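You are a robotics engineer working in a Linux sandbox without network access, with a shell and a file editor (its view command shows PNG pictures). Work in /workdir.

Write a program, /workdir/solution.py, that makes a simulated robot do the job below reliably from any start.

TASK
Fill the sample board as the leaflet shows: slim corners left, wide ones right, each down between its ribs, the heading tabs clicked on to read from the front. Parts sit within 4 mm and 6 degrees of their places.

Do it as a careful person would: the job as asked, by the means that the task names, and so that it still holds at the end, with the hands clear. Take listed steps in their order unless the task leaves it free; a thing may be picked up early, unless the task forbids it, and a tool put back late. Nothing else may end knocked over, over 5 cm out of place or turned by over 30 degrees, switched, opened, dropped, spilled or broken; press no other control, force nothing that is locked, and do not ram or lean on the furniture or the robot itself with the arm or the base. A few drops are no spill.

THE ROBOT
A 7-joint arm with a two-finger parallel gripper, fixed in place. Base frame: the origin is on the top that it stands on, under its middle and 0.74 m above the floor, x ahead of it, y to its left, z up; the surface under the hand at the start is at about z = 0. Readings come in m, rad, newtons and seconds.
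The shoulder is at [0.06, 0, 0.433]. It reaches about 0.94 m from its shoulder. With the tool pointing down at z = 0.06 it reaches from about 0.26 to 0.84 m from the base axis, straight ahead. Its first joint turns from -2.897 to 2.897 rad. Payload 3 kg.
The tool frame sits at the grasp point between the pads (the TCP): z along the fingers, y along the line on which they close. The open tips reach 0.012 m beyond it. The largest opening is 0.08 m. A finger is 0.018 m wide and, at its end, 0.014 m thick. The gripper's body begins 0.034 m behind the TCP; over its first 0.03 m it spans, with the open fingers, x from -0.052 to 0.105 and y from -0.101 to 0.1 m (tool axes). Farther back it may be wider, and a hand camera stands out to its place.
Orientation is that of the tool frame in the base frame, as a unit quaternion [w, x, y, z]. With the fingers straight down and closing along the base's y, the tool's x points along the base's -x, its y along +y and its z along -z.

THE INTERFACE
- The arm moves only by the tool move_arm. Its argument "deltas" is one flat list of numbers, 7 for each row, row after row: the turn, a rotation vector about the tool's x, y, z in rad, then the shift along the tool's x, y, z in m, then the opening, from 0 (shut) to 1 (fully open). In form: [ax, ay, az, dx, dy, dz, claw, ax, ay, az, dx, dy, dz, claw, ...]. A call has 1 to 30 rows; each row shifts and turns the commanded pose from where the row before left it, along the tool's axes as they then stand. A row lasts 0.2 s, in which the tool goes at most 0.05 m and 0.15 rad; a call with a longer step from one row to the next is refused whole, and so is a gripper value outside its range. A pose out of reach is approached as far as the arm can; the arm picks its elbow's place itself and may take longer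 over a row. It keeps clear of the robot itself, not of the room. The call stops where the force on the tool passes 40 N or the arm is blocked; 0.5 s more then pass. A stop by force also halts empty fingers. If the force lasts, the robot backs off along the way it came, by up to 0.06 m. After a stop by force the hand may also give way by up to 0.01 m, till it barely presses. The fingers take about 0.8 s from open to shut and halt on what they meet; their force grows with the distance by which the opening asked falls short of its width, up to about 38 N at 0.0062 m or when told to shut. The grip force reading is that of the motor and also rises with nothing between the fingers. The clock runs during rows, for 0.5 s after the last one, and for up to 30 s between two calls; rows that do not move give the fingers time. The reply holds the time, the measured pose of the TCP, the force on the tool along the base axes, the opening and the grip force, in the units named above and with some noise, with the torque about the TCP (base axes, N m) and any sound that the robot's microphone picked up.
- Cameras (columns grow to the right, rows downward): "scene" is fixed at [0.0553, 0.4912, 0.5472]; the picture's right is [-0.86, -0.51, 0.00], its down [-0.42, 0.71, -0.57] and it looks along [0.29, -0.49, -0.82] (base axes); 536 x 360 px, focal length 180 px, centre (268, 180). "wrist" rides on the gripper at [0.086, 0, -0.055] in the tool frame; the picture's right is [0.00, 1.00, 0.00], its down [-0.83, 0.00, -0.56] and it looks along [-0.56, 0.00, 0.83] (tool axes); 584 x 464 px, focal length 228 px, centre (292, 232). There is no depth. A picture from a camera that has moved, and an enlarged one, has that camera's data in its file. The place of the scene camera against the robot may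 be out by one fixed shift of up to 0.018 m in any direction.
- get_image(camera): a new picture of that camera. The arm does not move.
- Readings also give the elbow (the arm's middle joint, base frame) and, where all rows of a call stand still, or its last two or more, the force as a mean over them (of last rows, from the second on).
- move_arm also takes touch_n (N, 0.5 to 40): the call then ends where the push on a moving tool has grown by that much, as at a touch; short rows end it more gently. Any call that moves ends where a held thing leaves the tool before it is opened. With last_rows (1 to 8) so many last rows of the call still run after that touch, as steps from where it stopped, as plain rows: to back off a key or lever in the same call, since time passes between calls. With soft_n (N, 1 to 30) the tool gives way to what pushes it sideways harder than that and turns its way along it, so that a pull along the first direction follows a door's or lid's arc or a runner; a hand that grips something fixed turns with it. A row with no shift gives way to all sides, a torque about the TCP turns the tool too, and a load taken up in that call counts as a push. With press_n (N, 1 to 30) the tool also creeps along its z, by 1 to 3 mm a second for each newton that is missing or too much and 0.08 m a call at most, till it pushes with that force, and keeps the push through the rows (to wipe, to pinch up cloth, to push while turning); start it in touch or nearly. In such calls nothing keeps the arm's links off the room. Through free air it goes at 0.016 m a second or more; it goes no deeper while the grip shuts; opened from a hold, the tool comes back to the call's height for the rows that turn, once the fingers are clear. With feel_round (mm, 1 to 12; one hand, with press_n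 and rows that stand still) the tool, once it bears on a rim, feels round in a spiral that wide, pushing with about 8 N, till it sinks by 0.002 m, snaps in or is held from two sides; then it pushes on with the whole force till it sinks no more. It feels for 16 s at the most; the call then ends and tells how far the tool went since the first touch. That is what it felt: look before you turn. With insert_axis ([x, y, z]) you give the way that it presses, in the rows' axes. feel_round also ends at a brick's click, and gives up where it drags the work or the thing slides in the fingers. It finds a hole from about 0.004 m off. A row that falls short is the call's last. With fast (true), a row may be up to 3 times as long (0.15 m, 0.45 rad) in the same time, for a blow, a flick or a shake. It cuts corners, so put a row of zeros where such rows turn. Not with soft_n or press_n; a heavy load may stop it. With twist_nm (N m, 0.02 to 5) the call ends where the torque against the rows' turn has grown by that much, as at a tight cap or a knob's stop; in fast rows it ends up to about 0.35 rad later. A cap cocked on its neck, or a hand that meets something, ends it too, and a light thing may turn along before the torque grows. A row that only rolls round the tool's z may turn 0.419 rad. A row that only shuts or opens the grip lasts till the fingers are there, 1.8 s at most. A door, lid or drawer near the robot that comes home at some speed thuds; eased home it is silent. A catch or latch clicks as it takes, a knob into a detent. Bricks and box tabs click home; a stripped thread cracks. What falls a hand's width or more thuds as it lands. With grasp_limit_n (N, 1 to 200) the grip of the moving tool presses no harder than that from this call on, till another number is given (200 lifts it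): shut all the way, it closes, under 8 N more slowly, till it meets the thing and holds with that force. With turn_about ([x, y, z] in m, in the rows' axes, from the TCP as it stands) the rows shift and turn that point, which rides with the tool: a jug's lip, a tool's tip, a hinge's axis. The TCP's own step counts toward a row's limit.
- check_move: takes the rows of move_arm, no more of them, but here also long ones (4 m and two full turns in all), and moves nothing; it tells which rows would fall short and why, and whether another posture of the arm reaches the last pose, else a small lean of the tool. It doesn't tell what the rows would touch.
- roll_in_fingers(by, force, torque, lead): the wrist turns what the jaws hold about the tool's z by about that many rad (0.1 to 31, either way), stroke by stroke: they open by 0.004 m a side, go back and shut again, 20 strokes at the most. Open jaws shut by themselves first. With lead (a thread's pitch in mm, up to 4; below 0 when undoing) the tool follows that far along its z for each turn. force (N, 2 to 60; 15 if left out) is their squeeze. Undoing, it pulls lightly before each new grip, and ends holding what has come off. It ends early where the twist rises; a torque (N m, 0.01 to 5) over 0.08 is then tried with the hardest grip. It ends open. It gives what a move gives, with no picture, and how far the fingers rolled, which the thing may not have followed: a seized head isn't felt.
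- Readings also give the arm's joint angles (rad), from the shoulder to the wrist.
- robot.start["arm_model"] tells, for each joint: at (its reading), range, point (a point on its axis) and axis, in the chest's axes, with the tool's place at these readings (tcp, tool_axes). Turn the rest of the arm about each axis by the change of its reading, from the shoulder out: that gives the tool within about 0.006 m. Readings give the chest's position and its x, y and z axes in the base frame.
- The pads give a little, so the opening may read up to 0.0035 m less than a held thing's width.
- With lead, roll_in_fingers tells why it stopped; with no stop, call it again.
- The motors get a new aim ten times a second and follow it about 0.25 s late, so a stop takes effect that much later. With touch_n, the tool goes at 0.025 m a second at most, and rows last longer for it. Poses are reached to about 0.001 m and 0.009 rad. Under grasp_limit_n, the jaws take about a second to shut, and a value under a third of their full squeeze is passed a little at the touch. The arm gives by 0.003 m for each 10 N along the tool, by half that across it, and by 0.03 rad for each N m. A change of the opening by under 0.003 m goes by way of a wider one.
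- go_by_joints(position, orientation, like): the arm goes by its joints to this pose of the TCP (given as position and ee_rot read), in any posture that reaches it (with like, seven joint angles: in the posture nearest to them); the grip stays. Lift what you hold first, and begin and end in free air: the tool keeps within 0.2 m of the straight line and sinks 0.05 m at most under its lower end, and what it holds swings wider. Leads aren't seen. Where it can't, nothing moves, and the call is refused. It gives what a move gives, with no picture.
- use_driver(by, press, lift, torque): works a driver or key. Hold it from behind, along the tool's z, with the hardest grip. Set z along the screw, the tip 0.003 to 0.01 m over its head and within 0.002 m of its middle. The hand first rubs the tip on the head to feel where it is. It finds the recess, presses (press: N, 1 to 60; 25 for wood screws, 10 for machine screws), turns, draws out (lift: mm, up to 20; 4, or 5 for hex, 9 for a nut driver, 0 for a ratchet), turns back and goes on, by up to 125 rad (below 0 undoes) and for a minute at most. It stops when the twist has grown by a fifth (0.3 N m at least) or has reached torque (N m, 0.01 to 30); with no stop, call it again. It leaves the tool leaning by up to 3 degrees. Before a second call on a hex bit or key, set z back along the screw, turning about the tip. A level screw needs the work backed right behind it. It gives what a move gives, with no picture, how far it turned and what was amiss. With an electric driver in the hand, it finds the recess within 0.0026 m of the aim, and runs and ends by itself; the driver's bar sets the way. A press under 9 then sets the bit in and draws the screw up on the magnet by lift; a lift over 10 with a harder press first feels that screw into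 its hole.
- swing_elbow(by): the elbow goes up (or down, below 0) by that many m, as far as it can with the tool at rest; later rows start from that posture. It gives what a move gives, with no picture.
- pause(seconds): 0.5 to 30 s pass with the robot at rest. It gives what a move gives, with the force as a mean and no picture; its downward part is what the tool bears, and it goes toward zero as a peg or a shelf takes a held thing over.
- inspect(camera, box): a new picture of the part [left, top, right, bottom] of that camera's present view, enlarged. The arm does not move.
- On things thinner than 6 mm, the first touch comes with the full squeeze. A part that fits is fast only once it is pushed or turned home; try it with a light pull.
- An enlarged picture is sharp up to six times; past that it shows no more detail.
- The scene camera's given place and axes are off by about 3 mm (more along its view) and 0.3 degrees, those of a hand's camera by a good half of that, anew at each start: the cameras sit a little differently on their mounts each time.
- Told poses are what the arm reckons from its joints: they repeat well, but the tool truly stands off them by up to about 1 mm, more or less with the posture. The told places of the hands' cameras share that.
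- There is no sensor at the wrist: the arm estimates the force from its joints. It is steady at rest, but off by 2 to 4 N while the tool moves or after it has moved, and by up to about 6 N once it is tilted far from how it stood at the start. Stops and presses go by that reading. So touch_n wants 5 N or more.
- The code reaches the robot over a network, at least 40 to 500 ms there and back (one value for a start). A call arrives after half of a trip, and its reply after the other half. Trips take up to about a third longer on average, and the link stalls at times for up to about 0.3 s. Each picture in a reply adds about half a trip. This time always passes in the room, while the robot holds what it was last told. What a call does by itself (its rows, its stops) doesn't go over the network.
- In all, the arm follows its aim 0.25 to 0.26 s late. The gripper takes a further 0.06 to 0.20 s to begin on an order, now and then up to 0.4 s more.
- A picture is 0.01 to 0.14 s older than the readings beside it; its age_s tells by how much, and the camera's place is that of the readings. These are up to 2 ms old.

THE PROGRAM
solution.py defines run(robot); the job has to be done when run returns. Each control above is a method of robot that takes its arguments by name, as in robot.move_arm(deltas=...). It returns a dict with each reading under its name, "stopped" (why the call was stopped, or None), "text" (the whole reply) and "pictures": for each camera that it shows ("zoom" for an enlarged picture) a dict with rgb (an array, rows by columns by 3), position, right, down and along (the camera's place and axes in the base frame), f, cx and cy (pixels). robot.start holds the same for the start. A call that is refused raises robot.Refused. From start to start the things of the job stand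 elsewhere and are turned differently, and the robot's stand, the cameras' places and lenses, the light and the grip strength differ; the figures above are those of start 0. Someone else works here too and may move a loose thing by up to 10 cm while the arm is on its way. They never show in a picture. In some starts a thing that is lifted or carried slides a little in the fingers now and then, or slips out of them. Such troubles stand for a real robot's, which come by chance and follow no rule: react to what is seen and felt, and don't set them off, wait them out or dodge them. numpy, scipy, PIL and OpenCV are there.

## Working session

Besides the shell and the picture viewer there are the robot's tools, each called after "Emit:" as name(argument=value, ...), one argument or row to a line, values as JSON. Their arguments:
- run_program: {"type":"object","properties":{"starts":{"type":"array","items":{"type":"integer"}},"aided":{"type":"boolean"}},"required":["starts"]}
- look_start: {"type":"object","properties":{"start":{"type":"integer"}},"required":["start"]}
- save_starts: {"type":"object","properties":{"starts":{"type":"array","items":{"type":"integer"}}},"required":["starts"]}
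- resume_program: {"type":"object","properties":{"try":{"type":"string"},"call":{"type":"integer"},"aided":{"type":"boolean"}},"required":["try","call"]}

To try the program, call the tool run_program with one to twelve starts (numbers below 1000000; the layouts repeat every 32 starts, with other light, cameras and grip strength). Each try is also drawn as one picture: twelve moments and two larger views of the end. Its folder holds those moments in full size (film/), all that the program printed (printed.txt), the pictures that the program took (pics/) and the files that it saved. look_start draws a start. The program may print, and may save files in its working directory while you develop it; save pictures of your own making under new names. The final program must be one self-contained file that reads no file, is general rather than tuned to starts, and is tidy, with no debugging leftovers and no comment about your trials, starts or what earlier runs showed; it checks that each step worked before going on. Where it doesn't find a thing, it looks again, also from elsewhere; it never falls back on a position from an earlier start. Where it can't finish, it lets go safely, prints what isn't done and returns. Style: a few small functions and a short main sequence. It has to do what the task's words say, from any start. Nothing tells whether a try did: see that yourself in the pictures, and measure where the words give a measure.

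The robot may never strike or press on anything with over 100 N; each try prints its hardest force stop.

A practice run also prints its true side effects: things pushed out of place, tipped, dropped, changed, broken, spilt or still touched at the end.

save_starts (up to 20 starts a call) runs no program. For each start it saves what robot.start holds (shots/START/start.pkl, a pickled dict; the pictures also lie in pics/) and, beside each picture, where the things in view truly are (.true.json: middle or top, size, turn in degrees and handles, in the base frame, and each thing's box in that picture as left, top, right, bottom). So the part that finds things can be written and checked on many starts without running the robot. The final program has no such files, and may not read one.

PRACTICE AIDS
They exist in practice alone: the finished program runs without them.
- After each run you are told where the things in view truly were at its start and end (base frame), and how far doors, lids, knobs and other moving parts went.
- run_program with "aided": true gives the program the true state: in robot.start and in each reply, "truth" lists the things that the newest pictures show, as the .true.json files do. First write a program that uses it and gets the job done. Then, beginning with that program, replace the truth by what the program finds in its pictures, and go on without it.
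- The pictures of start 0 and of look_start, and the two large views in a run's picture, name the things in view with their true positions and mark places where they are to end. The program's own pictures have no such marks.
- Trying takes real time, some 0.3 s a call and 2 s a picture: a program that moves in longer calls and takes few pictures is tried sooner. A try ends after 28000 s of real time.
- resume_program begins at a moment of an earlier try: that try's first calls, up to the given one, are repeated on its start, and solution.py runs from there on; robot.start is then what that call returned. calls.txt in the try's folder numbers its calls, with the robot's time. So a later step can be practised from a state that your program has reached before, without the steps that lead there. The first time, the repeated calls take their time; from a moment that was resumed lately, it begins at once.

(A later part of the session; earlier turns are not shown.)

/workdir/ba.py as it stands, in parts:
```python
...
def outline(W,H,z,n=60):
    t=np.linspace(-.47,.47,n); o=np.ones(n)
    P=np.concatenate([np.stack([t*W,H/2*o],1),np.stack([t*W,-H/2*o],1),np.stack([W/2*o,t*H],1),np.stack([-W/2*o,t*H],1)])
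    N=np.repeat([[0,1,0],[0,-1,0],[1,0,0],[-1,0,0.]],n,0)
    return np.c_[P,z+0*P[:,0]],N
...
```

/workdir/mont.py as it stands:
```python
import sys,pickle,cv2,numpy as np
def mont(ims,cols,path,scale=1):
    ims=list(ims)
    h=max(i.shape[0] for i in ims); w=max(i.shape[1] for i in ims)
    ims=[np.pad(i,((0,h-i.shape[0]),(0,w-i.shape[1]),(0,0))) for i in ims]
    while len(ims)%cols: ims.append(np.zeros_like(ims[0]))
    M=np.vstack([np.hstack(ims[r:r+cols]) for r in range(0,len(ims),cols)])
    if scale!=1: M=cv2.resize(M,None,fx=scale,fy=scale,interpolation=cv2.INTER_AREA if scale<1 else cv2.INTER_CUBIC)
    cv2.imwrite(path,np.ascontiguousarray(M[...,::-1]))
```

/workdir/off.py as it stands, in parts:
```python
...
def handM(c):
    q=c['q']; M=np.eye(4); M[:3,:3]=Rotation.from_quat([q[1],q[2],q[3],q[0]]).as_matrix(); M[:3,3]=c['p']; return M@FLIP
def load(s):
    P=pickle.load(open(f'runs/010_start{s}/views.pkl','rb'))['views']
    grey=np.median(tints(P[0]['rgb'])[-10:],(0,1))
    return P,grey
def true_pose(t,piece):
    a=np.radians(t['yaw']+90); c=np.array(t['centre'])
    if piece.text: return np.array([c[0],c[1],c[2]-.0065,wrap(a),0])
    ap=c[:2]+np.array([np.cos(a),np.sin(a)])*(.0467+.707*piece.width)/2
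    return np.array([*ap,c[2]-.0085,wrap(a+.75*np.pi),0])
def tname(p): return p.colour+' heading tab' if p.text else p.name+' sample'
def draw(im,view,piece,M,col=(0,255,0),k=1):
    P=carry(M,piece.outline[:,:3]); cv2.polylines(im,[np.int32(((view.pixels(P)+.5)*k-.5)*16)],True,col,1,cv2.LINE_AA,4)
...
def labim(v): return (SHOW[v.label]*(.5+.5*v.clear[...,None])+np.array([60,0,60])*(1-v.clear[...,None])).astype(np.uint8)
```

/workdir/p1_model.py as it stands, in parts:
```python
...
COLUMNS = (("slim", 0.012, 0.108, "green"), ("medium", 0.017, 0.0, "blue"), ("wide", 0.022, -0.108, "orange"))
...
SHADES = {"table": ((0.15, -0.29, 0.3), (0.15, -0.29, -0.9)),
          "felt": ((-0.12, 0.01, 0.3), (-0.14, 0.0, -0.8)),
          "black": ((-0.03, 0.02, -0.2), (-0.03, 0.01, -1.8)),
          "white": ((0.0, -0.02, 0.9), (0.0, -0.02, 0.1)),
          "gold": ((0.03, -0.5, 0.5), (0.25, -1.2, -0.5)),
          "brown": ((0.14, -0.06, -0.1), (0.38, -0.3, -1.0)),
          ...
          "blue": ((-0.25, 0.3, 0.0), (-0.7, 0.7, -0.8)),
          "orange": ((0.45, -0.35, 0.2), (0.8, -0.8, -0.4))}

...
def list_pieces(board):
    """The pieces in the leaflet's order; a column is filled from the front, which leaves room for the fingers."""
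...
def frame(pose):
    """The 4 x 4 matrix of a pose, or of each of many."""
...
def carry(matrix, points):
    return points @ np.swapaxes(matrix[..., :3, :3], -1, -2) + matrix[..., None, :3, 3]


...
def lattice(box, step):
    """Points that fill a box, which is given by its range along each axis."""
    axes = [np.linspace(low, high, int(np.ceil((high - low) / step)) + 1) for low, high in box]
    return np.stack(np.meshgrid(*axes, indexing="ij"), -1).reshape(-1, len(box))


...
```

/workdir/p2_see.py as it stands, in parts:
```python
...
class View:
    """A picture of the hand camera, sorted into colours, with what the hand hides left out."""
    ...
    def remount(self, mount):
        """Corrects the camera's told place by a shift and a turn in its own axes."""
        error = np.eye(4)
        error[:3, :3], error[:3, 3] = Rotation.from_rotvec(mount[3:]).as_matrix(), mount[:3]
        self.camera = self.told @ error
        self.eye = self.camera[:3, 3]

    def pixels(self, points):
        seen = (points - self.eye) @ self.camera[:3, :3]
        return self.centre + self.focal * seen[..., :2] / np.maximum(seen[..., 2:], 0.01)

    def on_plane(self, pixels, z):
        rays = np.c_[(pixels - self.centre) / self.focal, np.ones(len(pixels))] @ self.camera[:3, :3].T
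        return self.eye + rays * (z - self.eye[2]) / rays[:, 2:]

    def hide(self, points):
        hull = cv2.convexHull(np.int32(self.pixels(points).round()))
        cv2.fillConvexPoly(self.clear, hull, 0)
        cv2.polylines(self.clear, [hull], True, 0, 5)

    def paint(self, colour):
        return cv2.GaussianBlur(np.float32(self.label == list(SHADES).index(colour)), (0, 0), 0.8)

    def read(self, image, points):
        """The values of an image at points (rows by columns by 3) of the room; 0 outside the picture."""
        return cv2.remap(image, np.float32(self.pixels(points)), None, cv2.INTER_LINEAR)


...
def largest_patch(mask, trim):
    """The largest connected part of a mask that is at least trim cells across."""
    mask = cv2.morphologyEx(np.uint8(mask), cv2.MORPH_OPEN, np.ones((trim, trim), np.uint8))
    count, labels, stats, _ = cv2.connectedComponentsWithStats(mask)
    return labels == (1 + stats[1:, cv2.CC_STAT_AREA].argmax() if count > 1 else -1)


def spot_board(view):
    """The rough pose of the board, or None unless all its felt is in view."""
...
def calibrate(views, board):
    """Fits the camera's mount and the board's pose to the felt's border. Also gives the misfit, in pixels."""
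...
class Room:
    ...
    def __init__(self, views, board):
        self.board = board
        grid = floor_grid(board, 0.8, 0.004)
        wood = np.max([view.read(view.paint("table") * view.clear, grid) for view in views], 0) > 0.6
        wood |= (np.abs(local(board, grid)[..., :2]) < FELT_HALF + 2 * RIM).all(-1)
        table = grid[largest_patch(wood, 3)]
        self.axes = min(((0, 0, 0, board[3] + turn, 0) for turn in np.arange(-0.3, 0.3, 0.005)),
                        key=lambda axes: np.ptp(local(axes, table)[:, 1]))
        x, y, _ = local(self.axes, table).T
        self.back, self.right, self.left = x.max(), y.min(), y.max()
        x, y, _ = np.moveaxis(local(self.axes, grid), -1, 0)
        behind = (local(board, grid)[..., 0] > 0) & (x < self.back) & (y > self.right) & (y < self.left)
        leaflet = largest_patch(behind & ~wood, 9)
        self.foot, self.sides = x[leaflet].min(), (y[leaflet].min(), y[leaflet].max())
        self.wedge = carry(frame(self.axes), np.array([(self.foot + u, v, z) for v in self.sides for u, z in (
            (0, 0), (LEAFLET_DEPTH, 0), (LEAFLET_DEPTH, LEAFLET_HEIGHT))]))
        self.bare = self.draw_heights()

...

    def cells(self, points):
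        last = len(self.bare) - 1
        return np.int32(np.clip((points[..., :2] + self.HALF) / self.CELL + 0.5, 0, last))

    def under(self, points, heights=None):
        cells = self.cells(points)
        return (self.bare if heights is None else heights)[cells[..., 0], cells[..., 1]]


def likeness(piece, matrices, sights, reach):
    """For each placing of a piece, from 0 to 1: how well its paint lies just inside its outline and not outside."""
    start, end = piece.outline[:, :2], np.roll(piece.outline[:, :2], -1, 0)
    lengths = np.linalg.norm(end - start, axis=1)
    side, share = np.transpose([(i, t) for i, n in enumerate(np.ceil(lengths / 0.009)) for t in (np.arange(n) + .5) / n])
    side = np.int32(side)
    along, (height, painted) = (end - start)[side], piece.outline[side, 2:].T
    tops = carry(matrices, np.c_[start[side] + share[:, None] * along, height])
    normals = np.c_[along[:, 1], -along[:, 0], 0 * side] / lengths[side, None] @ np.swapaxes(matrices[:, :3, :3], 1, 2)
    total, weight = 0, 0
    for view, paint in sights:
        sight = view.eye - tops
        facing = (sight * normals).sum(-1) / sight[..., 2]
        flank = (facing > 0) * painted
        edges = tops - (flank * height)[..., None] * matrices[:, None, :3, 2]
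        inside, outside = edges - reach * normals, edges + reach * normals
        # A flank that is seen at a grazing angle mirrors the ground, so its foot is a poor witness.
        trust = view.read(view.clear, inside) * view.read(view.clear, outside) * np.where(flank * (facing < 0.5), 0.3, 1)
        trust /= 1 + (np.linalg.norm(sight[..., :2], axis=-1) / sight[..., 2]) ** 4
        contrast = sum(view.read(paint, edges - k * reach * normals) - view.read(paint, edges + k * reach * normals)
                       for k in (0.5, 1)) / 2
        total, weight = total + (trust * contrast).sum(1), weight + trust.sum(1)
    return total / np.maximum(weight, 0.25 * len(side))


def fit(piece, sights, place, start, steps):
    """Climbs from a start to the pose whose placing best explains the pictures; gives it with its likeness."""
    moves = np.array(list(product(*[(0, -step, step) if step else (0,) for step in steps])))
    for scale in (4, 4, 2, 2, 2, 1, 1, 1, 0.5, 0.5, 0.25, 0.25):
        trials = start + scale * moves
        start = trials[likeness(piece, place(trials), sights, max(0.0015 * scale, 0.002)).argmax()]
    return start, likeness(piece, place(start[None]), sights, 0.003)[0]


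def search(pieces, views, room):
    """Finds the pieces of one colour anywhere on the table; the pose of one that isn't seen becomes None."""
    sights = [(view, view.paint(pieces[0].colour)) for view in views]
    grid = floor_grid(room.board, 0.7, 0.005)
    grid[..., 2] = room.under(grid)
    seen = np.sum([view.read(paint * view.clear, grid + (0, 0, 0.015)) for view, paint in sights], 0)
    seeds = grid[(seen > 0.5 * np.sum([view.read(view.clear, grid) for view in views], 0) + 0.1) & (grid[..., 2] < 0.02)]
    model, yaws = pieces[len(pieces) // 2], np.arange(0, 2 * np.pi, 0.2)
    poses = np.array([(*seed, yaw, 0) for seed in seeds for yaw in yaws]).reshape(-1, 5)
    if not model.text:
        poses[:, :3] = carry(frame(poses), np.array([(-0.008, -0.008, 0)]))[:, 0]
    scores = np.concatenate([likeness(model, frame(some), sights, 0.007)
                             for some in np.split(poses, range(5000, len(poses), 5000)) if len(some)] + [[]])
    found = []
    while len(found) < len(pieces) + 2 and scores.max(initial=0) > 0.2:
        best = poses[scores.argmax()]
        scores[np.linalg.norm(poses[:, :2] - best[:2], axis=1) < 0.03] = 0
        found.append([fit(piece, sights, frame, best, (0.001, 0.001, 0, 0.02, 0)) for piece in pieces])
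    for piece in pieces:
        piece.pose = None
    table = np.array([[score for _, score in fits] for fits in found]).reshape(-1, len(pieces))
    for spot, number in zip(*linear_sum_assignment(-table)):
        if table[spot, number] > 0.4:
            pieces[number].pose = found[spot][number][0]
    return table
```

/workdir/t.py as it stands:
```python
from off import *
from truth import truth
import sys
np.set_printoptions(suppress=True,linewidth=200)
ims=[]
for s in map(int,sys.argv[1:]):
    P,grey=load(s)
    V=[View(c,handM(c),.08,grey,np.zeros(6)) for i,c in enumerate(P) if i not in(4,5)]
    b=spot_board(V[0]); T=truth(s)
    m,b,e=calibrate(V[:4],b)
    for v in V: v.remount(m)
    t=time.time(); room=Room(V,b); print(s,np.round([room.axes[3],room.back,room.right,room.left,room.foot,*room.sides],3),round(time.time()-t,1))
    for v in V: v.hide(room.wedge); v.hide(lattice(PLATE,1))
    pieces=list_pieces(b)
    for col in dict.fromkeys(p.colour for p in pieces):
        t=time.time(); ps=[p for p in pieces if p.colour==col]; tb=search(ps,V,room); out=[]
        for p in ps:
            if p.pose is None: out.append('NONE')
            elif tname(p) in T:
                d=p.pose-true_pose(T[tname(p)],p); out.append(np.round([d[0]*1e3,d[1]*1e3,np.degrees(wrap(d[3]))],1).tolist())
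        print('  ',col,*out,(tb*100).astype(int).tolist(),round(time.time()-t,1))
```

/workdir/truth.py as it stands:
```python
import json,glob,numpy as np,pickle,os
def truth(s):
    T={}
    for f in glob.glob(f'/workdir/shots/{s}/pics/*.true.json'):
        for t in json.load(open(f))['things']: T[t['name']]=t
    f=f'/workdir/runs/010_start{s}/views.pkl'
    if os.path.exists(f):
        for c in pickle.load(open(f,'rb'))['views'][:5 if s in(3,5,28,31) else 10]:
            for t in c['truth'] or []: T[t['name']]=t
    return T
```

View /workdir/v/a.png

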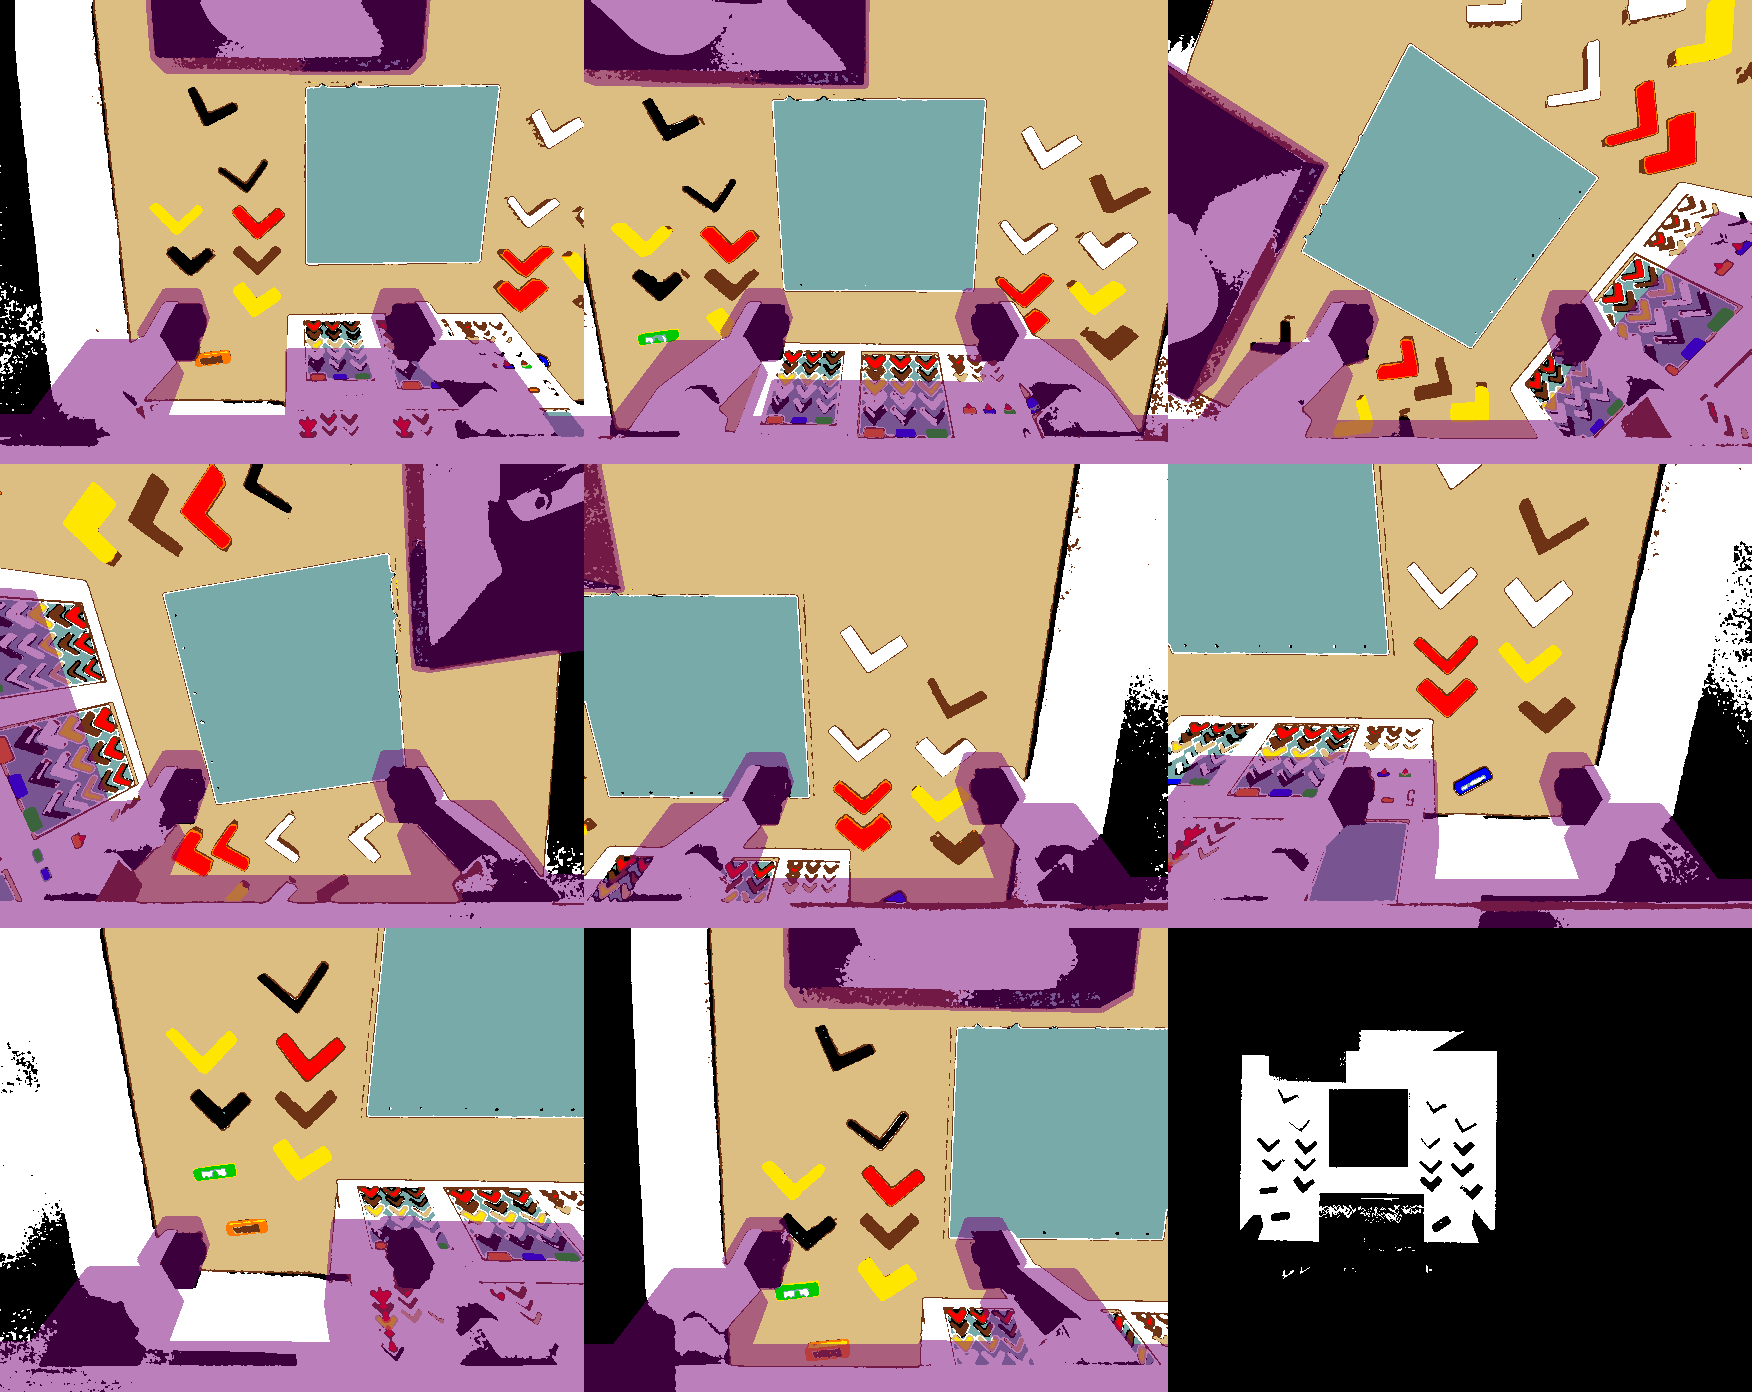

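```bash
cd /workdir; python - <<'E'
s=open('p2_see.py').read()
s=s.replace('''        table = grid[largest_patch(wood, 3)]
''','''        wood = largest_patch(wood, 3)
        table = grid[wood]
''')
a=s.index('def likeness'); b=s.index('def fit(')
s=s[:a]+'''def likeness(piece, matrices, sights, reach):
    """For each placing of a piece, from 0 to 1: how well its paint fills its outline and ends there."""
    start, end = piece.outline[:, :2], np.roll(piece.outline[:, :2], -1, 0)
    lengths = np.linalg.norm(end - start, axis=1)
    counts = np.int32(np.ceil(lengths / 0.009))
    side, share = np.repeat(np.arange(len(counts)), counts), np.concatenate([(np.arange(n) + 0.5) / n for n in counts])
    along, (height, painted) = (end - start)[side], piece.outline[side, 2:].T
    tops = carry(matrices, np.c_[start[side] + share[:, None] * along, height])
    normals = np.c_[along[:, 1], -along[:, 0], 0 * side] / lengths[side, None] @ np.swapaxes(matrices[:, :3, :3], 1, 2)
    total, weight, best_seen = 0, 1e-9, 0
    for view, paint in sights:
        slant = (view.eye - tops) / (view.eye - tops)[..., 2:]
        facing = (slant * normals).sum(-1)
        flank = (facing > 0) * painted
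        edges = tops - (flank * height)[..., None] * matrices[:, None, :3, 2]
        seen = view.read(view.clear, edges - reach * normals) * view.read(view.clear, edges + reach * normals)
        # A flank that is seen at a grazing angle mirrors the ground, so its foot is a poor witness.
        trust = seen * np.where(flank * (facing < 0.5), 0.3, 1) / (1 + 16 * np.square(slant[..., :2]).sum(-1) ** 2)
        contrast = sum(view.read(paint, edges - k * reach * normals) - view.read(paint, edges + k * reach * normals)
                       for k in (0.5, 1)) / 2
        filled = (seen * view.read(paint, tops - 0.006 * normals)).sum(1) / (seen.sum(1) + 1e-9)
        total, weight = total + (trust * contrast).sum(1) * filled, weight + trust.sum(1)
        best_seen = np.maximum(best_seen, seen.mean(1))
    return total / weight * np.minimum(best_seen / 0.6, 1)


'''+s[b:]
s=s.replace('''        return cv2.GaussianBlur(np.float32(self.label == list(SHADES).index(colour)), (0, 0), 0.8)
''','''        mask = np.float32(self.label == list(SHADES).index(colour))
        if colour in [column[3] for column in COLUMNS]:
            lettering = int(0.008 * self.focal / self.eye[2]) * 2 + 1
            mask = cv2.morphologyEx(mask, cv2.MORPH_CLOSE, cv2.getStructuringElement(cv2.MORPH_ELLIPSE, (lettering,) * 2))
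        return cv2.GaussianBlur(mask, (0, 0), 0.8)
''')
s=s.replace("table[spot, number] > 0.4","table[spot, number] > 0.35").replace("scores.max(initial=0) > 0.2","scores.max(initial=0) > 0.15")
open('p2_see.py','w').write(s)
s=open('p1_model.py').read()
s=s.replace('"orange": ((0.45, -0.35, 0.2), (0.8, -0.8, -0.4))','"orange": ((0.38, -0.33, 0.2), (0.7, -1.0, -0.7))')
open('p1_model.py','w').write(s)
E
python - <<'E'
s=open('/workdir/t.py').read()
s=s.replace("print('  ',col,*out,(tb*100).astype(int).tolist(),round(time.time()-t,1))","""import itertools
        n=len(ps); A=sorted([sum(tb[q[i],i] for i in range(n)) for q in itertools.permutations(range(len(tb)),n)])[::-1]+[0,0]
        r,c=linear_sum_assignment(-tb); rest=np.delete(tb,r,0)
        print('  ',col,*out,'min',tb[r,c].min(initial=9).round(2),'margin',round(A[0]-A[1],2),'false',rest.max(initial=0).round(2))""")
open('/workdir/t.py','w').write(s)
E
python t.py 1 27 17 7 > /tmp/o1 & python t.py 10 18 24 30 > /tmp/o2; wait; cat /tmp/o1 /tmp/o2
```

```text
1 [ 0.003  0.747 -0.276  0.746  0.552  0.042  0.459] 1.8
   red [-0.6, 2.0, 0.4] [-1.0, 1.3, 0.5] [-0.5, 1.5, 0.4] min 0.72 margin 0.3 false 0.33
   brown [-1.1, 0.5, -0.7] [-1.5, 1.6, 0.4] [-0.6, -0.8, -1.5] min 0.63 margin 0.15 false 0.26
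   gold [-1.7, 0.1, -0.1] [-0.5, 0.8, -1.5] [0.3, 0.3, -0.5] min 0.65 margin 0.25 false 0.32
   white [-1.3, 1.7, 0.8] [-0.7, 1.0, -0.1] [-0.6, 1.6, 0.2] min 0.69 margin 0.33 false 0.34
   black [0.4, 2.4, -0.2] [-0.1, 2.3, -1.0] [-0.7, 1.0, -2.1] min 0.45 margin 0.07 false 0.41
   green min 0.59 margin 0.29 false 0.29
   blue min 0.41 margin 0.41 false 0.0
   orange min 0.64 margin 0.26 false 0.38
27 [ 0.002  0.697 -0.227  0.796  0.501  0.075  0.492] 0.6
   red [0.6, 1.1, 0.5] [1.8, 0.9, 0.5] [1.5, 1.0, 0.4] min 0.74 margin 0.35 false 0.25
   brown [1.0, 1.1, 1.8] [0.8, 0.8, 0.4] [0.1, -0.3, -0.1] min 0.67 margin 0.27 false 0.26
   gold [0.9, -1.9, 0.2] [1.0, 1.3, -0.4] [3.0, 0.3, 0.1] min 0.63 margin 0.26 false 0.33
   white [1.0, 1.0, 0.6] [0.4, -0.1, 0.4] [1.0, 0.7, 0.2] min 0.65 margin 0.32 false 0.34
   black [3.6, -0.3, 0.1] [1.4, 1.2, -0.8] [1.3, 0.2, -1.3] min 0.41 margin 0.1 false 0.27
   green min 0.58 margin 0.38 false 0.2
   blue min 0.68 margin 0.42 false 0.25
   orange min 0.68 margin 0.33 false 0.35
17 [-0.001  0.747 -0.273  0.747  0.551  0.027  0.443] 0.6
   red [1.4, -0.3, -0.5] [1.3, -0.6, 0.5] [1.4, 0.6, 0.4] min 0.76 margin 0.36 false 0.34
   brown [0.5, -0.1, 1.0] [1.1, 0.5, 0.7] [0.4, -0.0, -0.8] min 0.71 margin 0.28 false 0.28
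   gold [1.4, -1.1, 1.8] [0.2, 0.2, -0.6] [3.1, 1.1, 1.1] min 0.65 margin 0.26 false 0.29
   white [0.5, -0.6, -0.1] [0.6, -0.8, 0.3] [0.8, 0.4, 0.5] min 0.7 margin 0.31 false 0.38
   black [2.5, -1.2, -0.8] [2.4, -0.1, -0.1] [2.2, -0.7, -0.3] min 0.57 margin 0.12 false 0.47
   green min 0.71 margin 0.36 false 0.35
   blue min 0.69 margin 0.33 false 0.36
   orange min 0.64 margin 0.27 false 0.37
7 [ 0.002  0.746 -0.175  0.848  0.55   0.126  0.545] 0.5
   red [0.2, 2.0, 0.4] [-0.0, 1.2, 0.5] [0.6, 1.8, 0.4] min 0.78 margin 0.41 false 0.37
   brown [0.5, 2.0, 0.3] [-0.4, 1.4, 0.4] [-0.1, 1.1, -0.2] min 0.74 margin 0.41 false 0.31
   gold [-1.1, 0.6, -0.3] [0.3, 2.0, -0.4] [1.4, 0.9, -0.5] min 0.67 margin 0.31 false 0.34
   white [0.7, 1.3, 0.3] [0.1, 1.1, -0.1] [0.5, 1.8, 0.2] min 0.73 margin 0.46 false 0.3
   black [2.0, 1.1, 0.2] [3.2, 0.7, -0.4] [0.7, 2.1, -0.4] min 0.48 margin 0.2 false 0.26
   green min 0.66 margin 0.32 false 0.34
   blue min 0.74 margin 0.36 false 0.38
   orange min 0.66 margin 0.27 false 0.39
10 [ 0.001  0.698 -0.229  0.796  0.504  0.072  0.492] 1.9
   red [-0.2, -0.7, 0.4] [-0.8, -1.7, 0.5] [-0.2, -1.0, 0.7] min 0.76 margin 0.39 false 0.35
   brown [-0.8, -2.2, 0.5] [-0.8, -1.1, 0.4] [-0.8, -1.7, -0.1] min 0.68 margin 0.37 false 0.28
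   gold [-0.4, -3.5, -0.5] [-0.3, -1.3, -0.6] [1.2, -1.4, 0.1] min 0.63 margin 0.23 false 0.3
   white [-0.8, -1.5, -0.2] [-0.3, -1.8, 0.2] [-0.3, -1.3, 0.2] min 0.72 margin 0.26 false 0.47
   black [1.2, -1.8, -0.2] [0.0, 0.1, -0.1] [-0.2, -1.6, -1.8] min 0.53 margin 0.21 false 0.25
   green min 0.59 margin 0.3 false 0.29
   blue min 0.59 margin 0.28 false 0.32
   orange min 0.63 margin 0.29 false 0.34
18 [-0.001  0.744 -0.377  0.647  0.548 -0.074  0.346] 0.6
   red [-1.6, 0.0, 0.1] [-1.6, -0.5, 0.5] [-1.1, 0.1, 0.4] min 0.76 margin 0.41 false 0.36
   brown [-1.9, -0.3, 0.9] [-1.8, 0.1, 0.4] [-0.8, -1.0, 0.4] min 0.7 margin 0.45 false 0.26
   gold [-1.1, -0.8, 0.9] [-1.5, 0.3, -0.8] [-0.2, -0.5, 0.1] min 0.64 margin 0.31 false 0.3
   white [-1.7, -0.8, -0.2] [-0.7, -1.0, -0.6] [-1.2, -0.4, 0.2] min 0.66 margin 0.37 false 0.29
   black [0.5, 0.1, -0.6] [-0.3, -0.4, -1.7] [-0.8, 0.1, -0.9] min 0.48 margin 0.19 false 0.25
   green [-0.7, -0.8, -1.2] min 0.69 margin 0.33 false 0.36
   blue [-1.3, 0.2, -179.8] min 0.72 margin 0.3 false 0.42
   orange min 0.64 margin 0.3 false 0.34
24 [ 0.003  0.748 -0.225  0.795  0.552  0.075  0.491] 1.4
   red [0.1, 0.3, 0.2] [-1.0, -0.2, 0.2] [0.3, 0.6, 0.4] min 0.72 margin 0.29 false 0.35
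   brown [0.1, 1.1, 0.7] [-1.3, 0.2, 0.1] [-0.2, -1.0, -0.7] min 0.66 margin 0.23 false 0.26
   gold [-1.2, -1.7, 0.7] [0.2, 1.0, -0.9] [0.9, 0.3, -0.1] min 0.63 margin 0.22 false 0.31
   white [-0.9, 0.9, 0.4] [-0.3, 0.9, 0.5] [0.1, 1.1, 0.2] min 0.65 margin 0.32 false 0.32
   black [-79.9, -103.8, 133.8] [318.5, -25.3, -126.5] [-588.9, 426.0, 46.6] min 0.46 margin 0.02 false 0.53
   green min 0.56 margin 0.27 false 0.29
   blue min 0.56 margin 0.28 false 0.28
   orange min 0.59 margin 0.24 false 0.34
30 [ 0.002  0.748 -0.278  0.748  0.555  0.007  0.425] 0.7
   red [0.5, 0.3, 0.6] [-0.6, 0.2, 0.5] [0.2, -0.0, 0.2] min 0.72 margin 0.3 false 0.28
   brown [-0.6, -0.6, 0.0] [-1.5, 0.6, 0.4] [-1.0, -0.5, 0.3] min 0.68 margin 0.26 false 0.28
   gold [-0.6, -0.4, 0.3] [-0.0, 0.9, -0.6] [1.7, -0.6, -0.2] min 0.59 margin 0.25 false 0.32
   white [-0.9, 0.7, -0.2] [-0.1, 0.3, -0.1] [-0.2, 0.7, -0.1] min 0.72 margin 0.22 false 0.51
   black [31.0, -120.3, 68.2] [200.1, 9.3, -40.1] [-572.8, 493.8, -43.6] min 0.44 margin 0.06 false 0.36
   green min 0.58 margin 0.25 false 0.32
   blue min 0.57 margin 0.37 false 0.21
   orange min 0.63 margin 0.25 false 0.38
```

```bash
cd /workdir; cat > t2.py <<'E'
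from off import *
from truth import truth
ims=[]
for s in (24,30,1):
    P,grey=load(s)
    V=[View(c,handM(c),.08,grey,np.zeros(6)) for i,c in enumerate(P) if i not in(4,5)]
    b=spot_board(V[0]);m,b,e=calibrate(V[:4],b)
    for v in V: v.remount(m)
    T=truth(s)
    for p in list_pieces(b):
        if p.colour=='black':
            M=frame(true_pose(T[tname(p)],p))
            for i,j in((0,0),(6,8),(7,9)):
                v=V[i]; u=v.pixels(carry(M,np.array([[.028,.028,.01]])))[0].astype(int); k=3
                A=cv2.resize(np.clip(P[j]['rgb']*1.5,0,255).astype(np.uint8),None,fx=k,fy=k,interpolation=cv2.INTER_CUBIC); B=cv2.resize(labim(v),None,fx=k,fy=k,interpolation=cv2.INTER_NEAREST)
                draw(B,v,p,M,k=k)
                for X in(A,B):
                    X=np.pad(X,((600,600),(600,600),(0,0))); ims.append(X[600+u[1]*k-100:600+u[1]*k+100,600+u[0]*k-130:600+u[0]*k+130])
mont(ims,6,'v/a.png')
E
python t2.py
```

```text
(no output)
```

View /workdir/v/a.png

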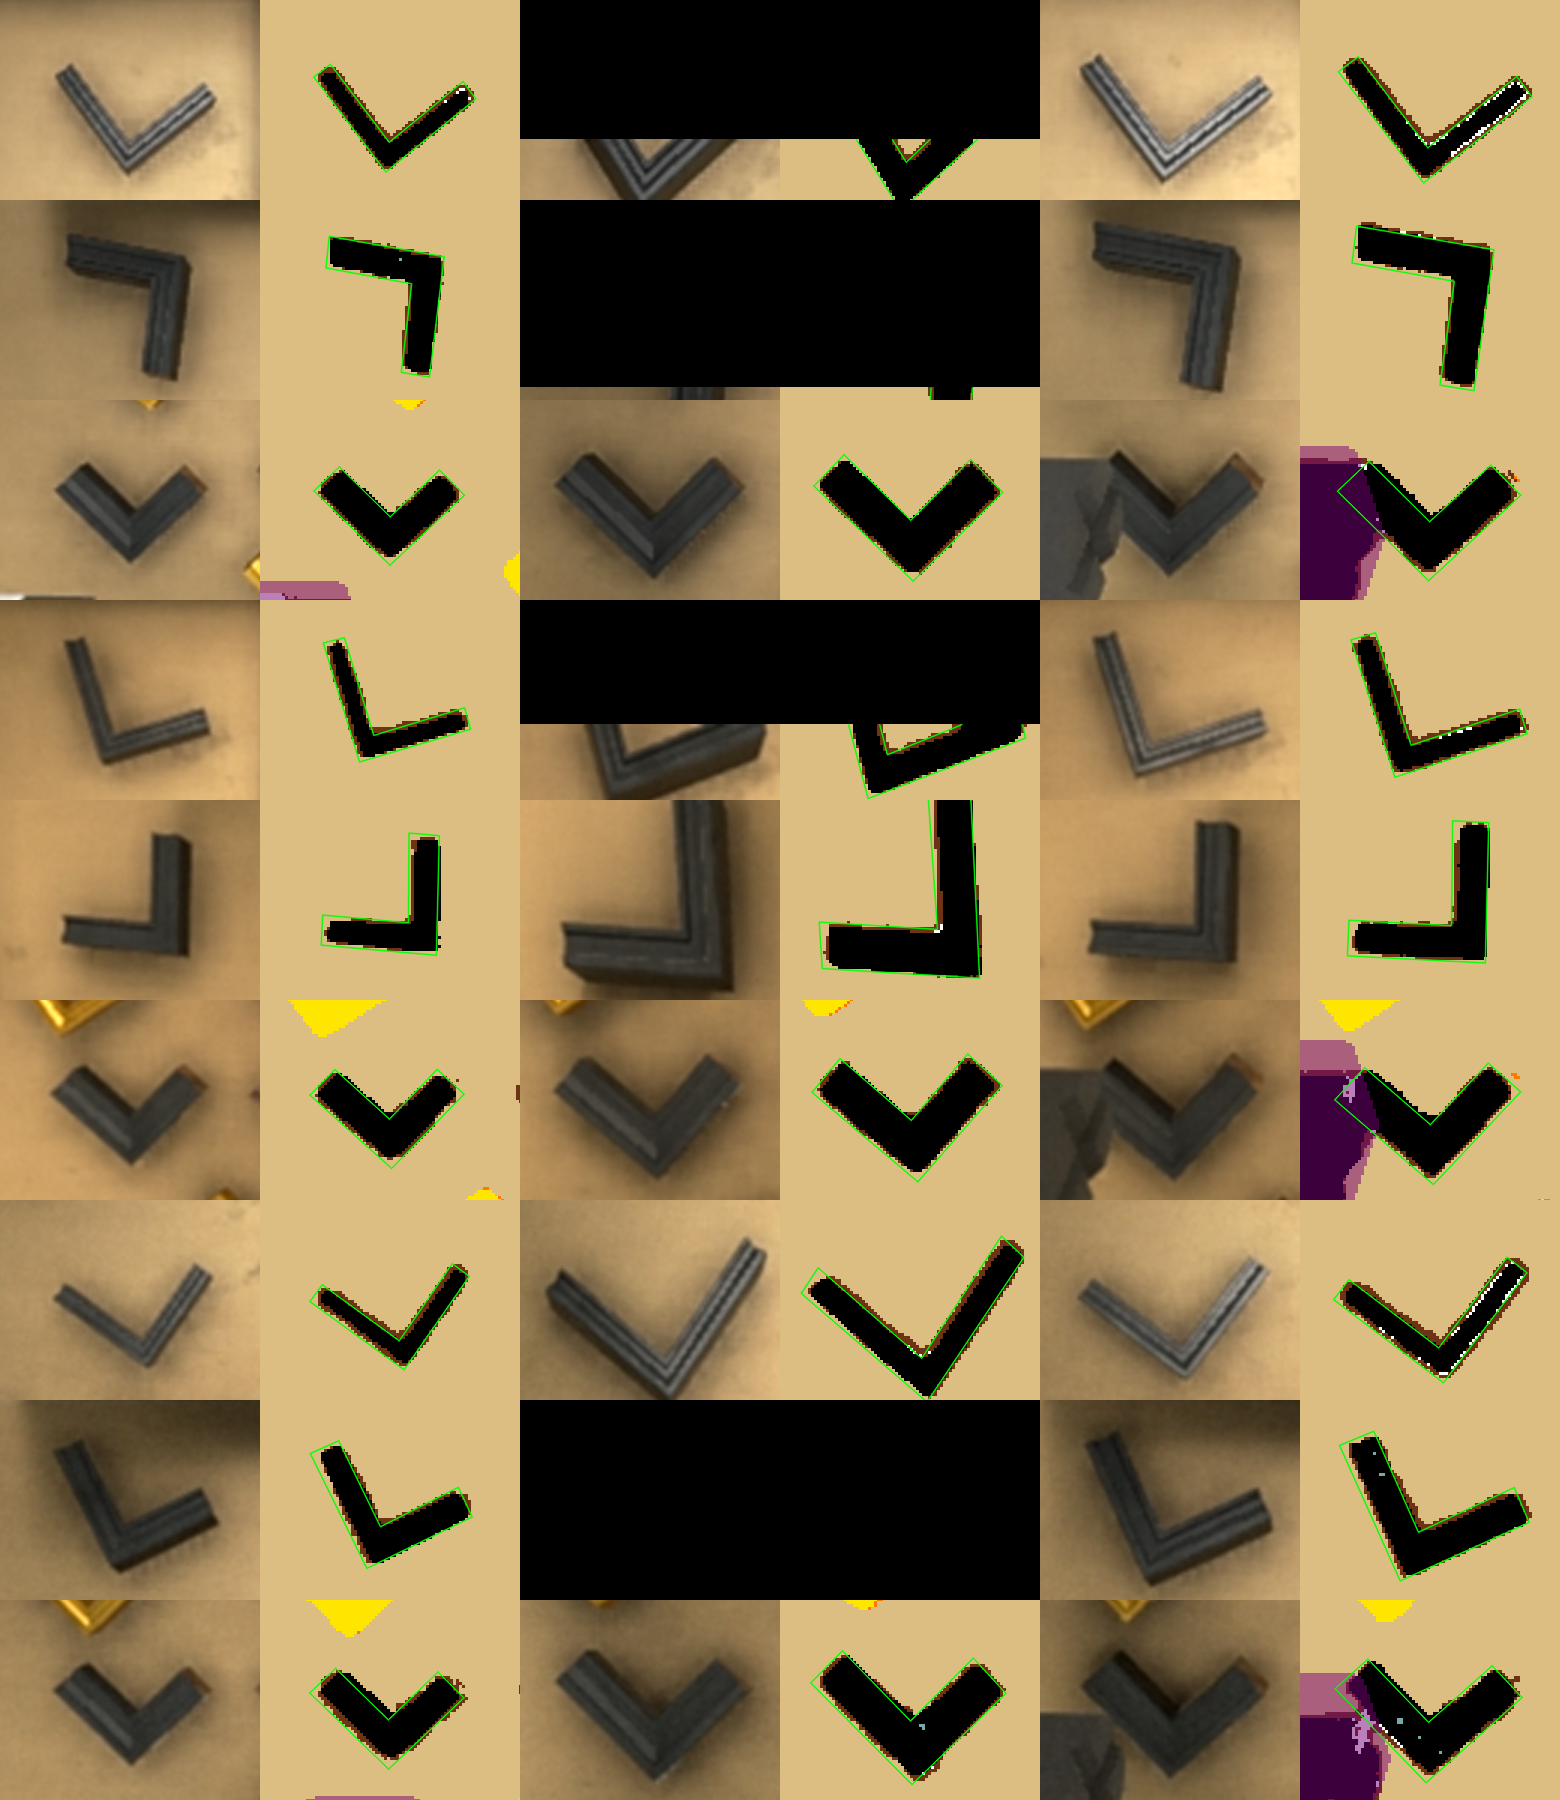

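```bash
cd /workdir; python - <<'E'
s=open('p2_see.py').read()
s=s.replace('''        if colour in [column[3] for column in COLUMNS]:
''','''        if colour == "black":  # the ground's tint bleeds a pixel deep into so dark a paint
            mask = cv2.dilate(mask, cv2.getStructuringElement(cv2.MORPH_CROSS, (3, 3)))
        if colour in [column[3] for column in COLUMNS]:
''')
s=s.replace('''    def cells(self, points):''','''    def blank(self, view):
        """Leaves the walls, the leaflet and the robot's plate out of a view."""
        pixels = np.argwhere(np.ones_like(view.clear))[:, ::-1]
        view.clear *= (self.under(view.on_plane(pixels, 0)) < 0.02).reshape(view.clear.shape)
        view.hide(self.wedge)
        view.hide(lattice(PLATE, 1))

    def cells(self, points):''')
open('p2_see.py','w').write(s)
s=open('t.py').read()
s=s.replace("for v in V: v.hide(room.wedge); v.hide(lattice(PLATE,1))","for v in V: room.blank(v)").replace("for col in dict.fromkeys(p.colour for p in pieces):","for col in ('black','white'):")
open('t.py','w').write(s)
E
python t.py 1 27 17 7 > /tmp/o1 & python t.py 10 18 24 30 > /tmp/o2; wait; cat /tmp/o1 /tmp/o2
```

```text
1 [ 0.003  0.747 -0.276  0.746  0.552  0.042  0.459] 0.9
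   black [-0.6, 1.4, -0.2] [-0.9, 1.1, -1.0] [-0.9, 0.7, -0.9] min 0.65 margin 0.23 false 0.41
   white [-1.3, 1.7, 0.8] [-0.7, 1.0, -0.1] [-0.6, 1.6, 0.2] min 0.69 margin 0.33 false 0.34
27 [ 0.002  0.697 -0.227  0.796  0.501  0.075  0.492] 0.9
   black [2.1, -0.3, -0.2] [0.9, -0.0, -0.8] [1.0, -0.8, -0.8] min 0.63 margin 0.23 false 0.31
   white [1.0, 1.0, 0.6] [0.4, -0.1, 0.4] [1.0, 0.7, 0.2] min 0.65 margin 0.32 false 0.34
17 [-0.001  0.747 -0.273  0.747  0.551  0.027  0.443] 1.0
   black [1.5, -1.4, -0.5] [1.1, -1.1, -0.3] [1.5, -1.5, -0.6] min 0.71 margin 0.24 false 0.47
   white [0.5, -0.6, -0.1] [0.6, -0.8, 0.3] [0.8, 0.4, 0.5] min 0.7 margin 0.31 false 0.38
7 [ 0.002  0.746 -0.175  0.848  0.55   0.126  0.545] 0.7
   black [0.8, 0.9, -0.1] [1.4, 1.0, -0.4] [0.5, 0.9, -0.1] min 0.61 margin 0.31 false 0.3
   white [0.7, 1.3, 0.3] [0.1, 1.1, -0.1] [0.5, 1.8, 0.2] min 0.73 margin 0.46 false 0.3
10 [ 0.001  0.698 -0.229  0.796  0.504  0.072  0.492] 0.6
   black [-0.3, -1.5, -0.2] [-0.2, -1.1, -0.1] [-0.2, -2.1, -0.9] min 0.64 margin 0.36 false 0.29
   white [-0.8, -1.5, -0.2] [-0.3, -1.8, 0.2] [-0.3, -1.3, 0.2] min 0.72 margin 0.26 false 0.47
18 [-0.001  0.744 -0.377  0.647  0.548 -0.074  0.346] 2.0
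   black [-0.7, -0.1, -0.6] [-0.6, -1.4, -1.4] [-0.9, -0.9, -0.6] min 0.6 margin 0.25 false 0.28
   white [-1.7, -0.8, -0.2] [-0.7, -1.0, -0.6] [-1.2, -0.4, 0.2] min 0.66 margin 0.37 false 0.29
24 [ 0.003  0.748 -0.225  0.795  0.552  0.075  0.491] 1.1
   black [-0.5, -0.5, -1.4] [-1.4, -0.5, 0.1] [-0.5, -0.6, -0.4] min 0.66 margin 0.24 false 0.44
   white [-0.9, 0.9, 0.4] [-0.3, 0.9, 0.5] [0.1, 1.1, 0.2] min 0.65 margin 0.32 false 0.32
30 [ 0.002  0.748 -0.278  0.748  0.555  0.007  0.425] 0.5
   black [-0.2, -0.1, -0.3] [0.4, 1.0, -0.8] [-0.3, -0.8, -0.9] min 0.63 margin 0.17 false 0.45
   white [-0.9, 0.7, -0.2] [-0.1, 0.3, -0.1] [-0.2, 0.7, -0.1] min 0.72 margin 0.22 false 0.51
```

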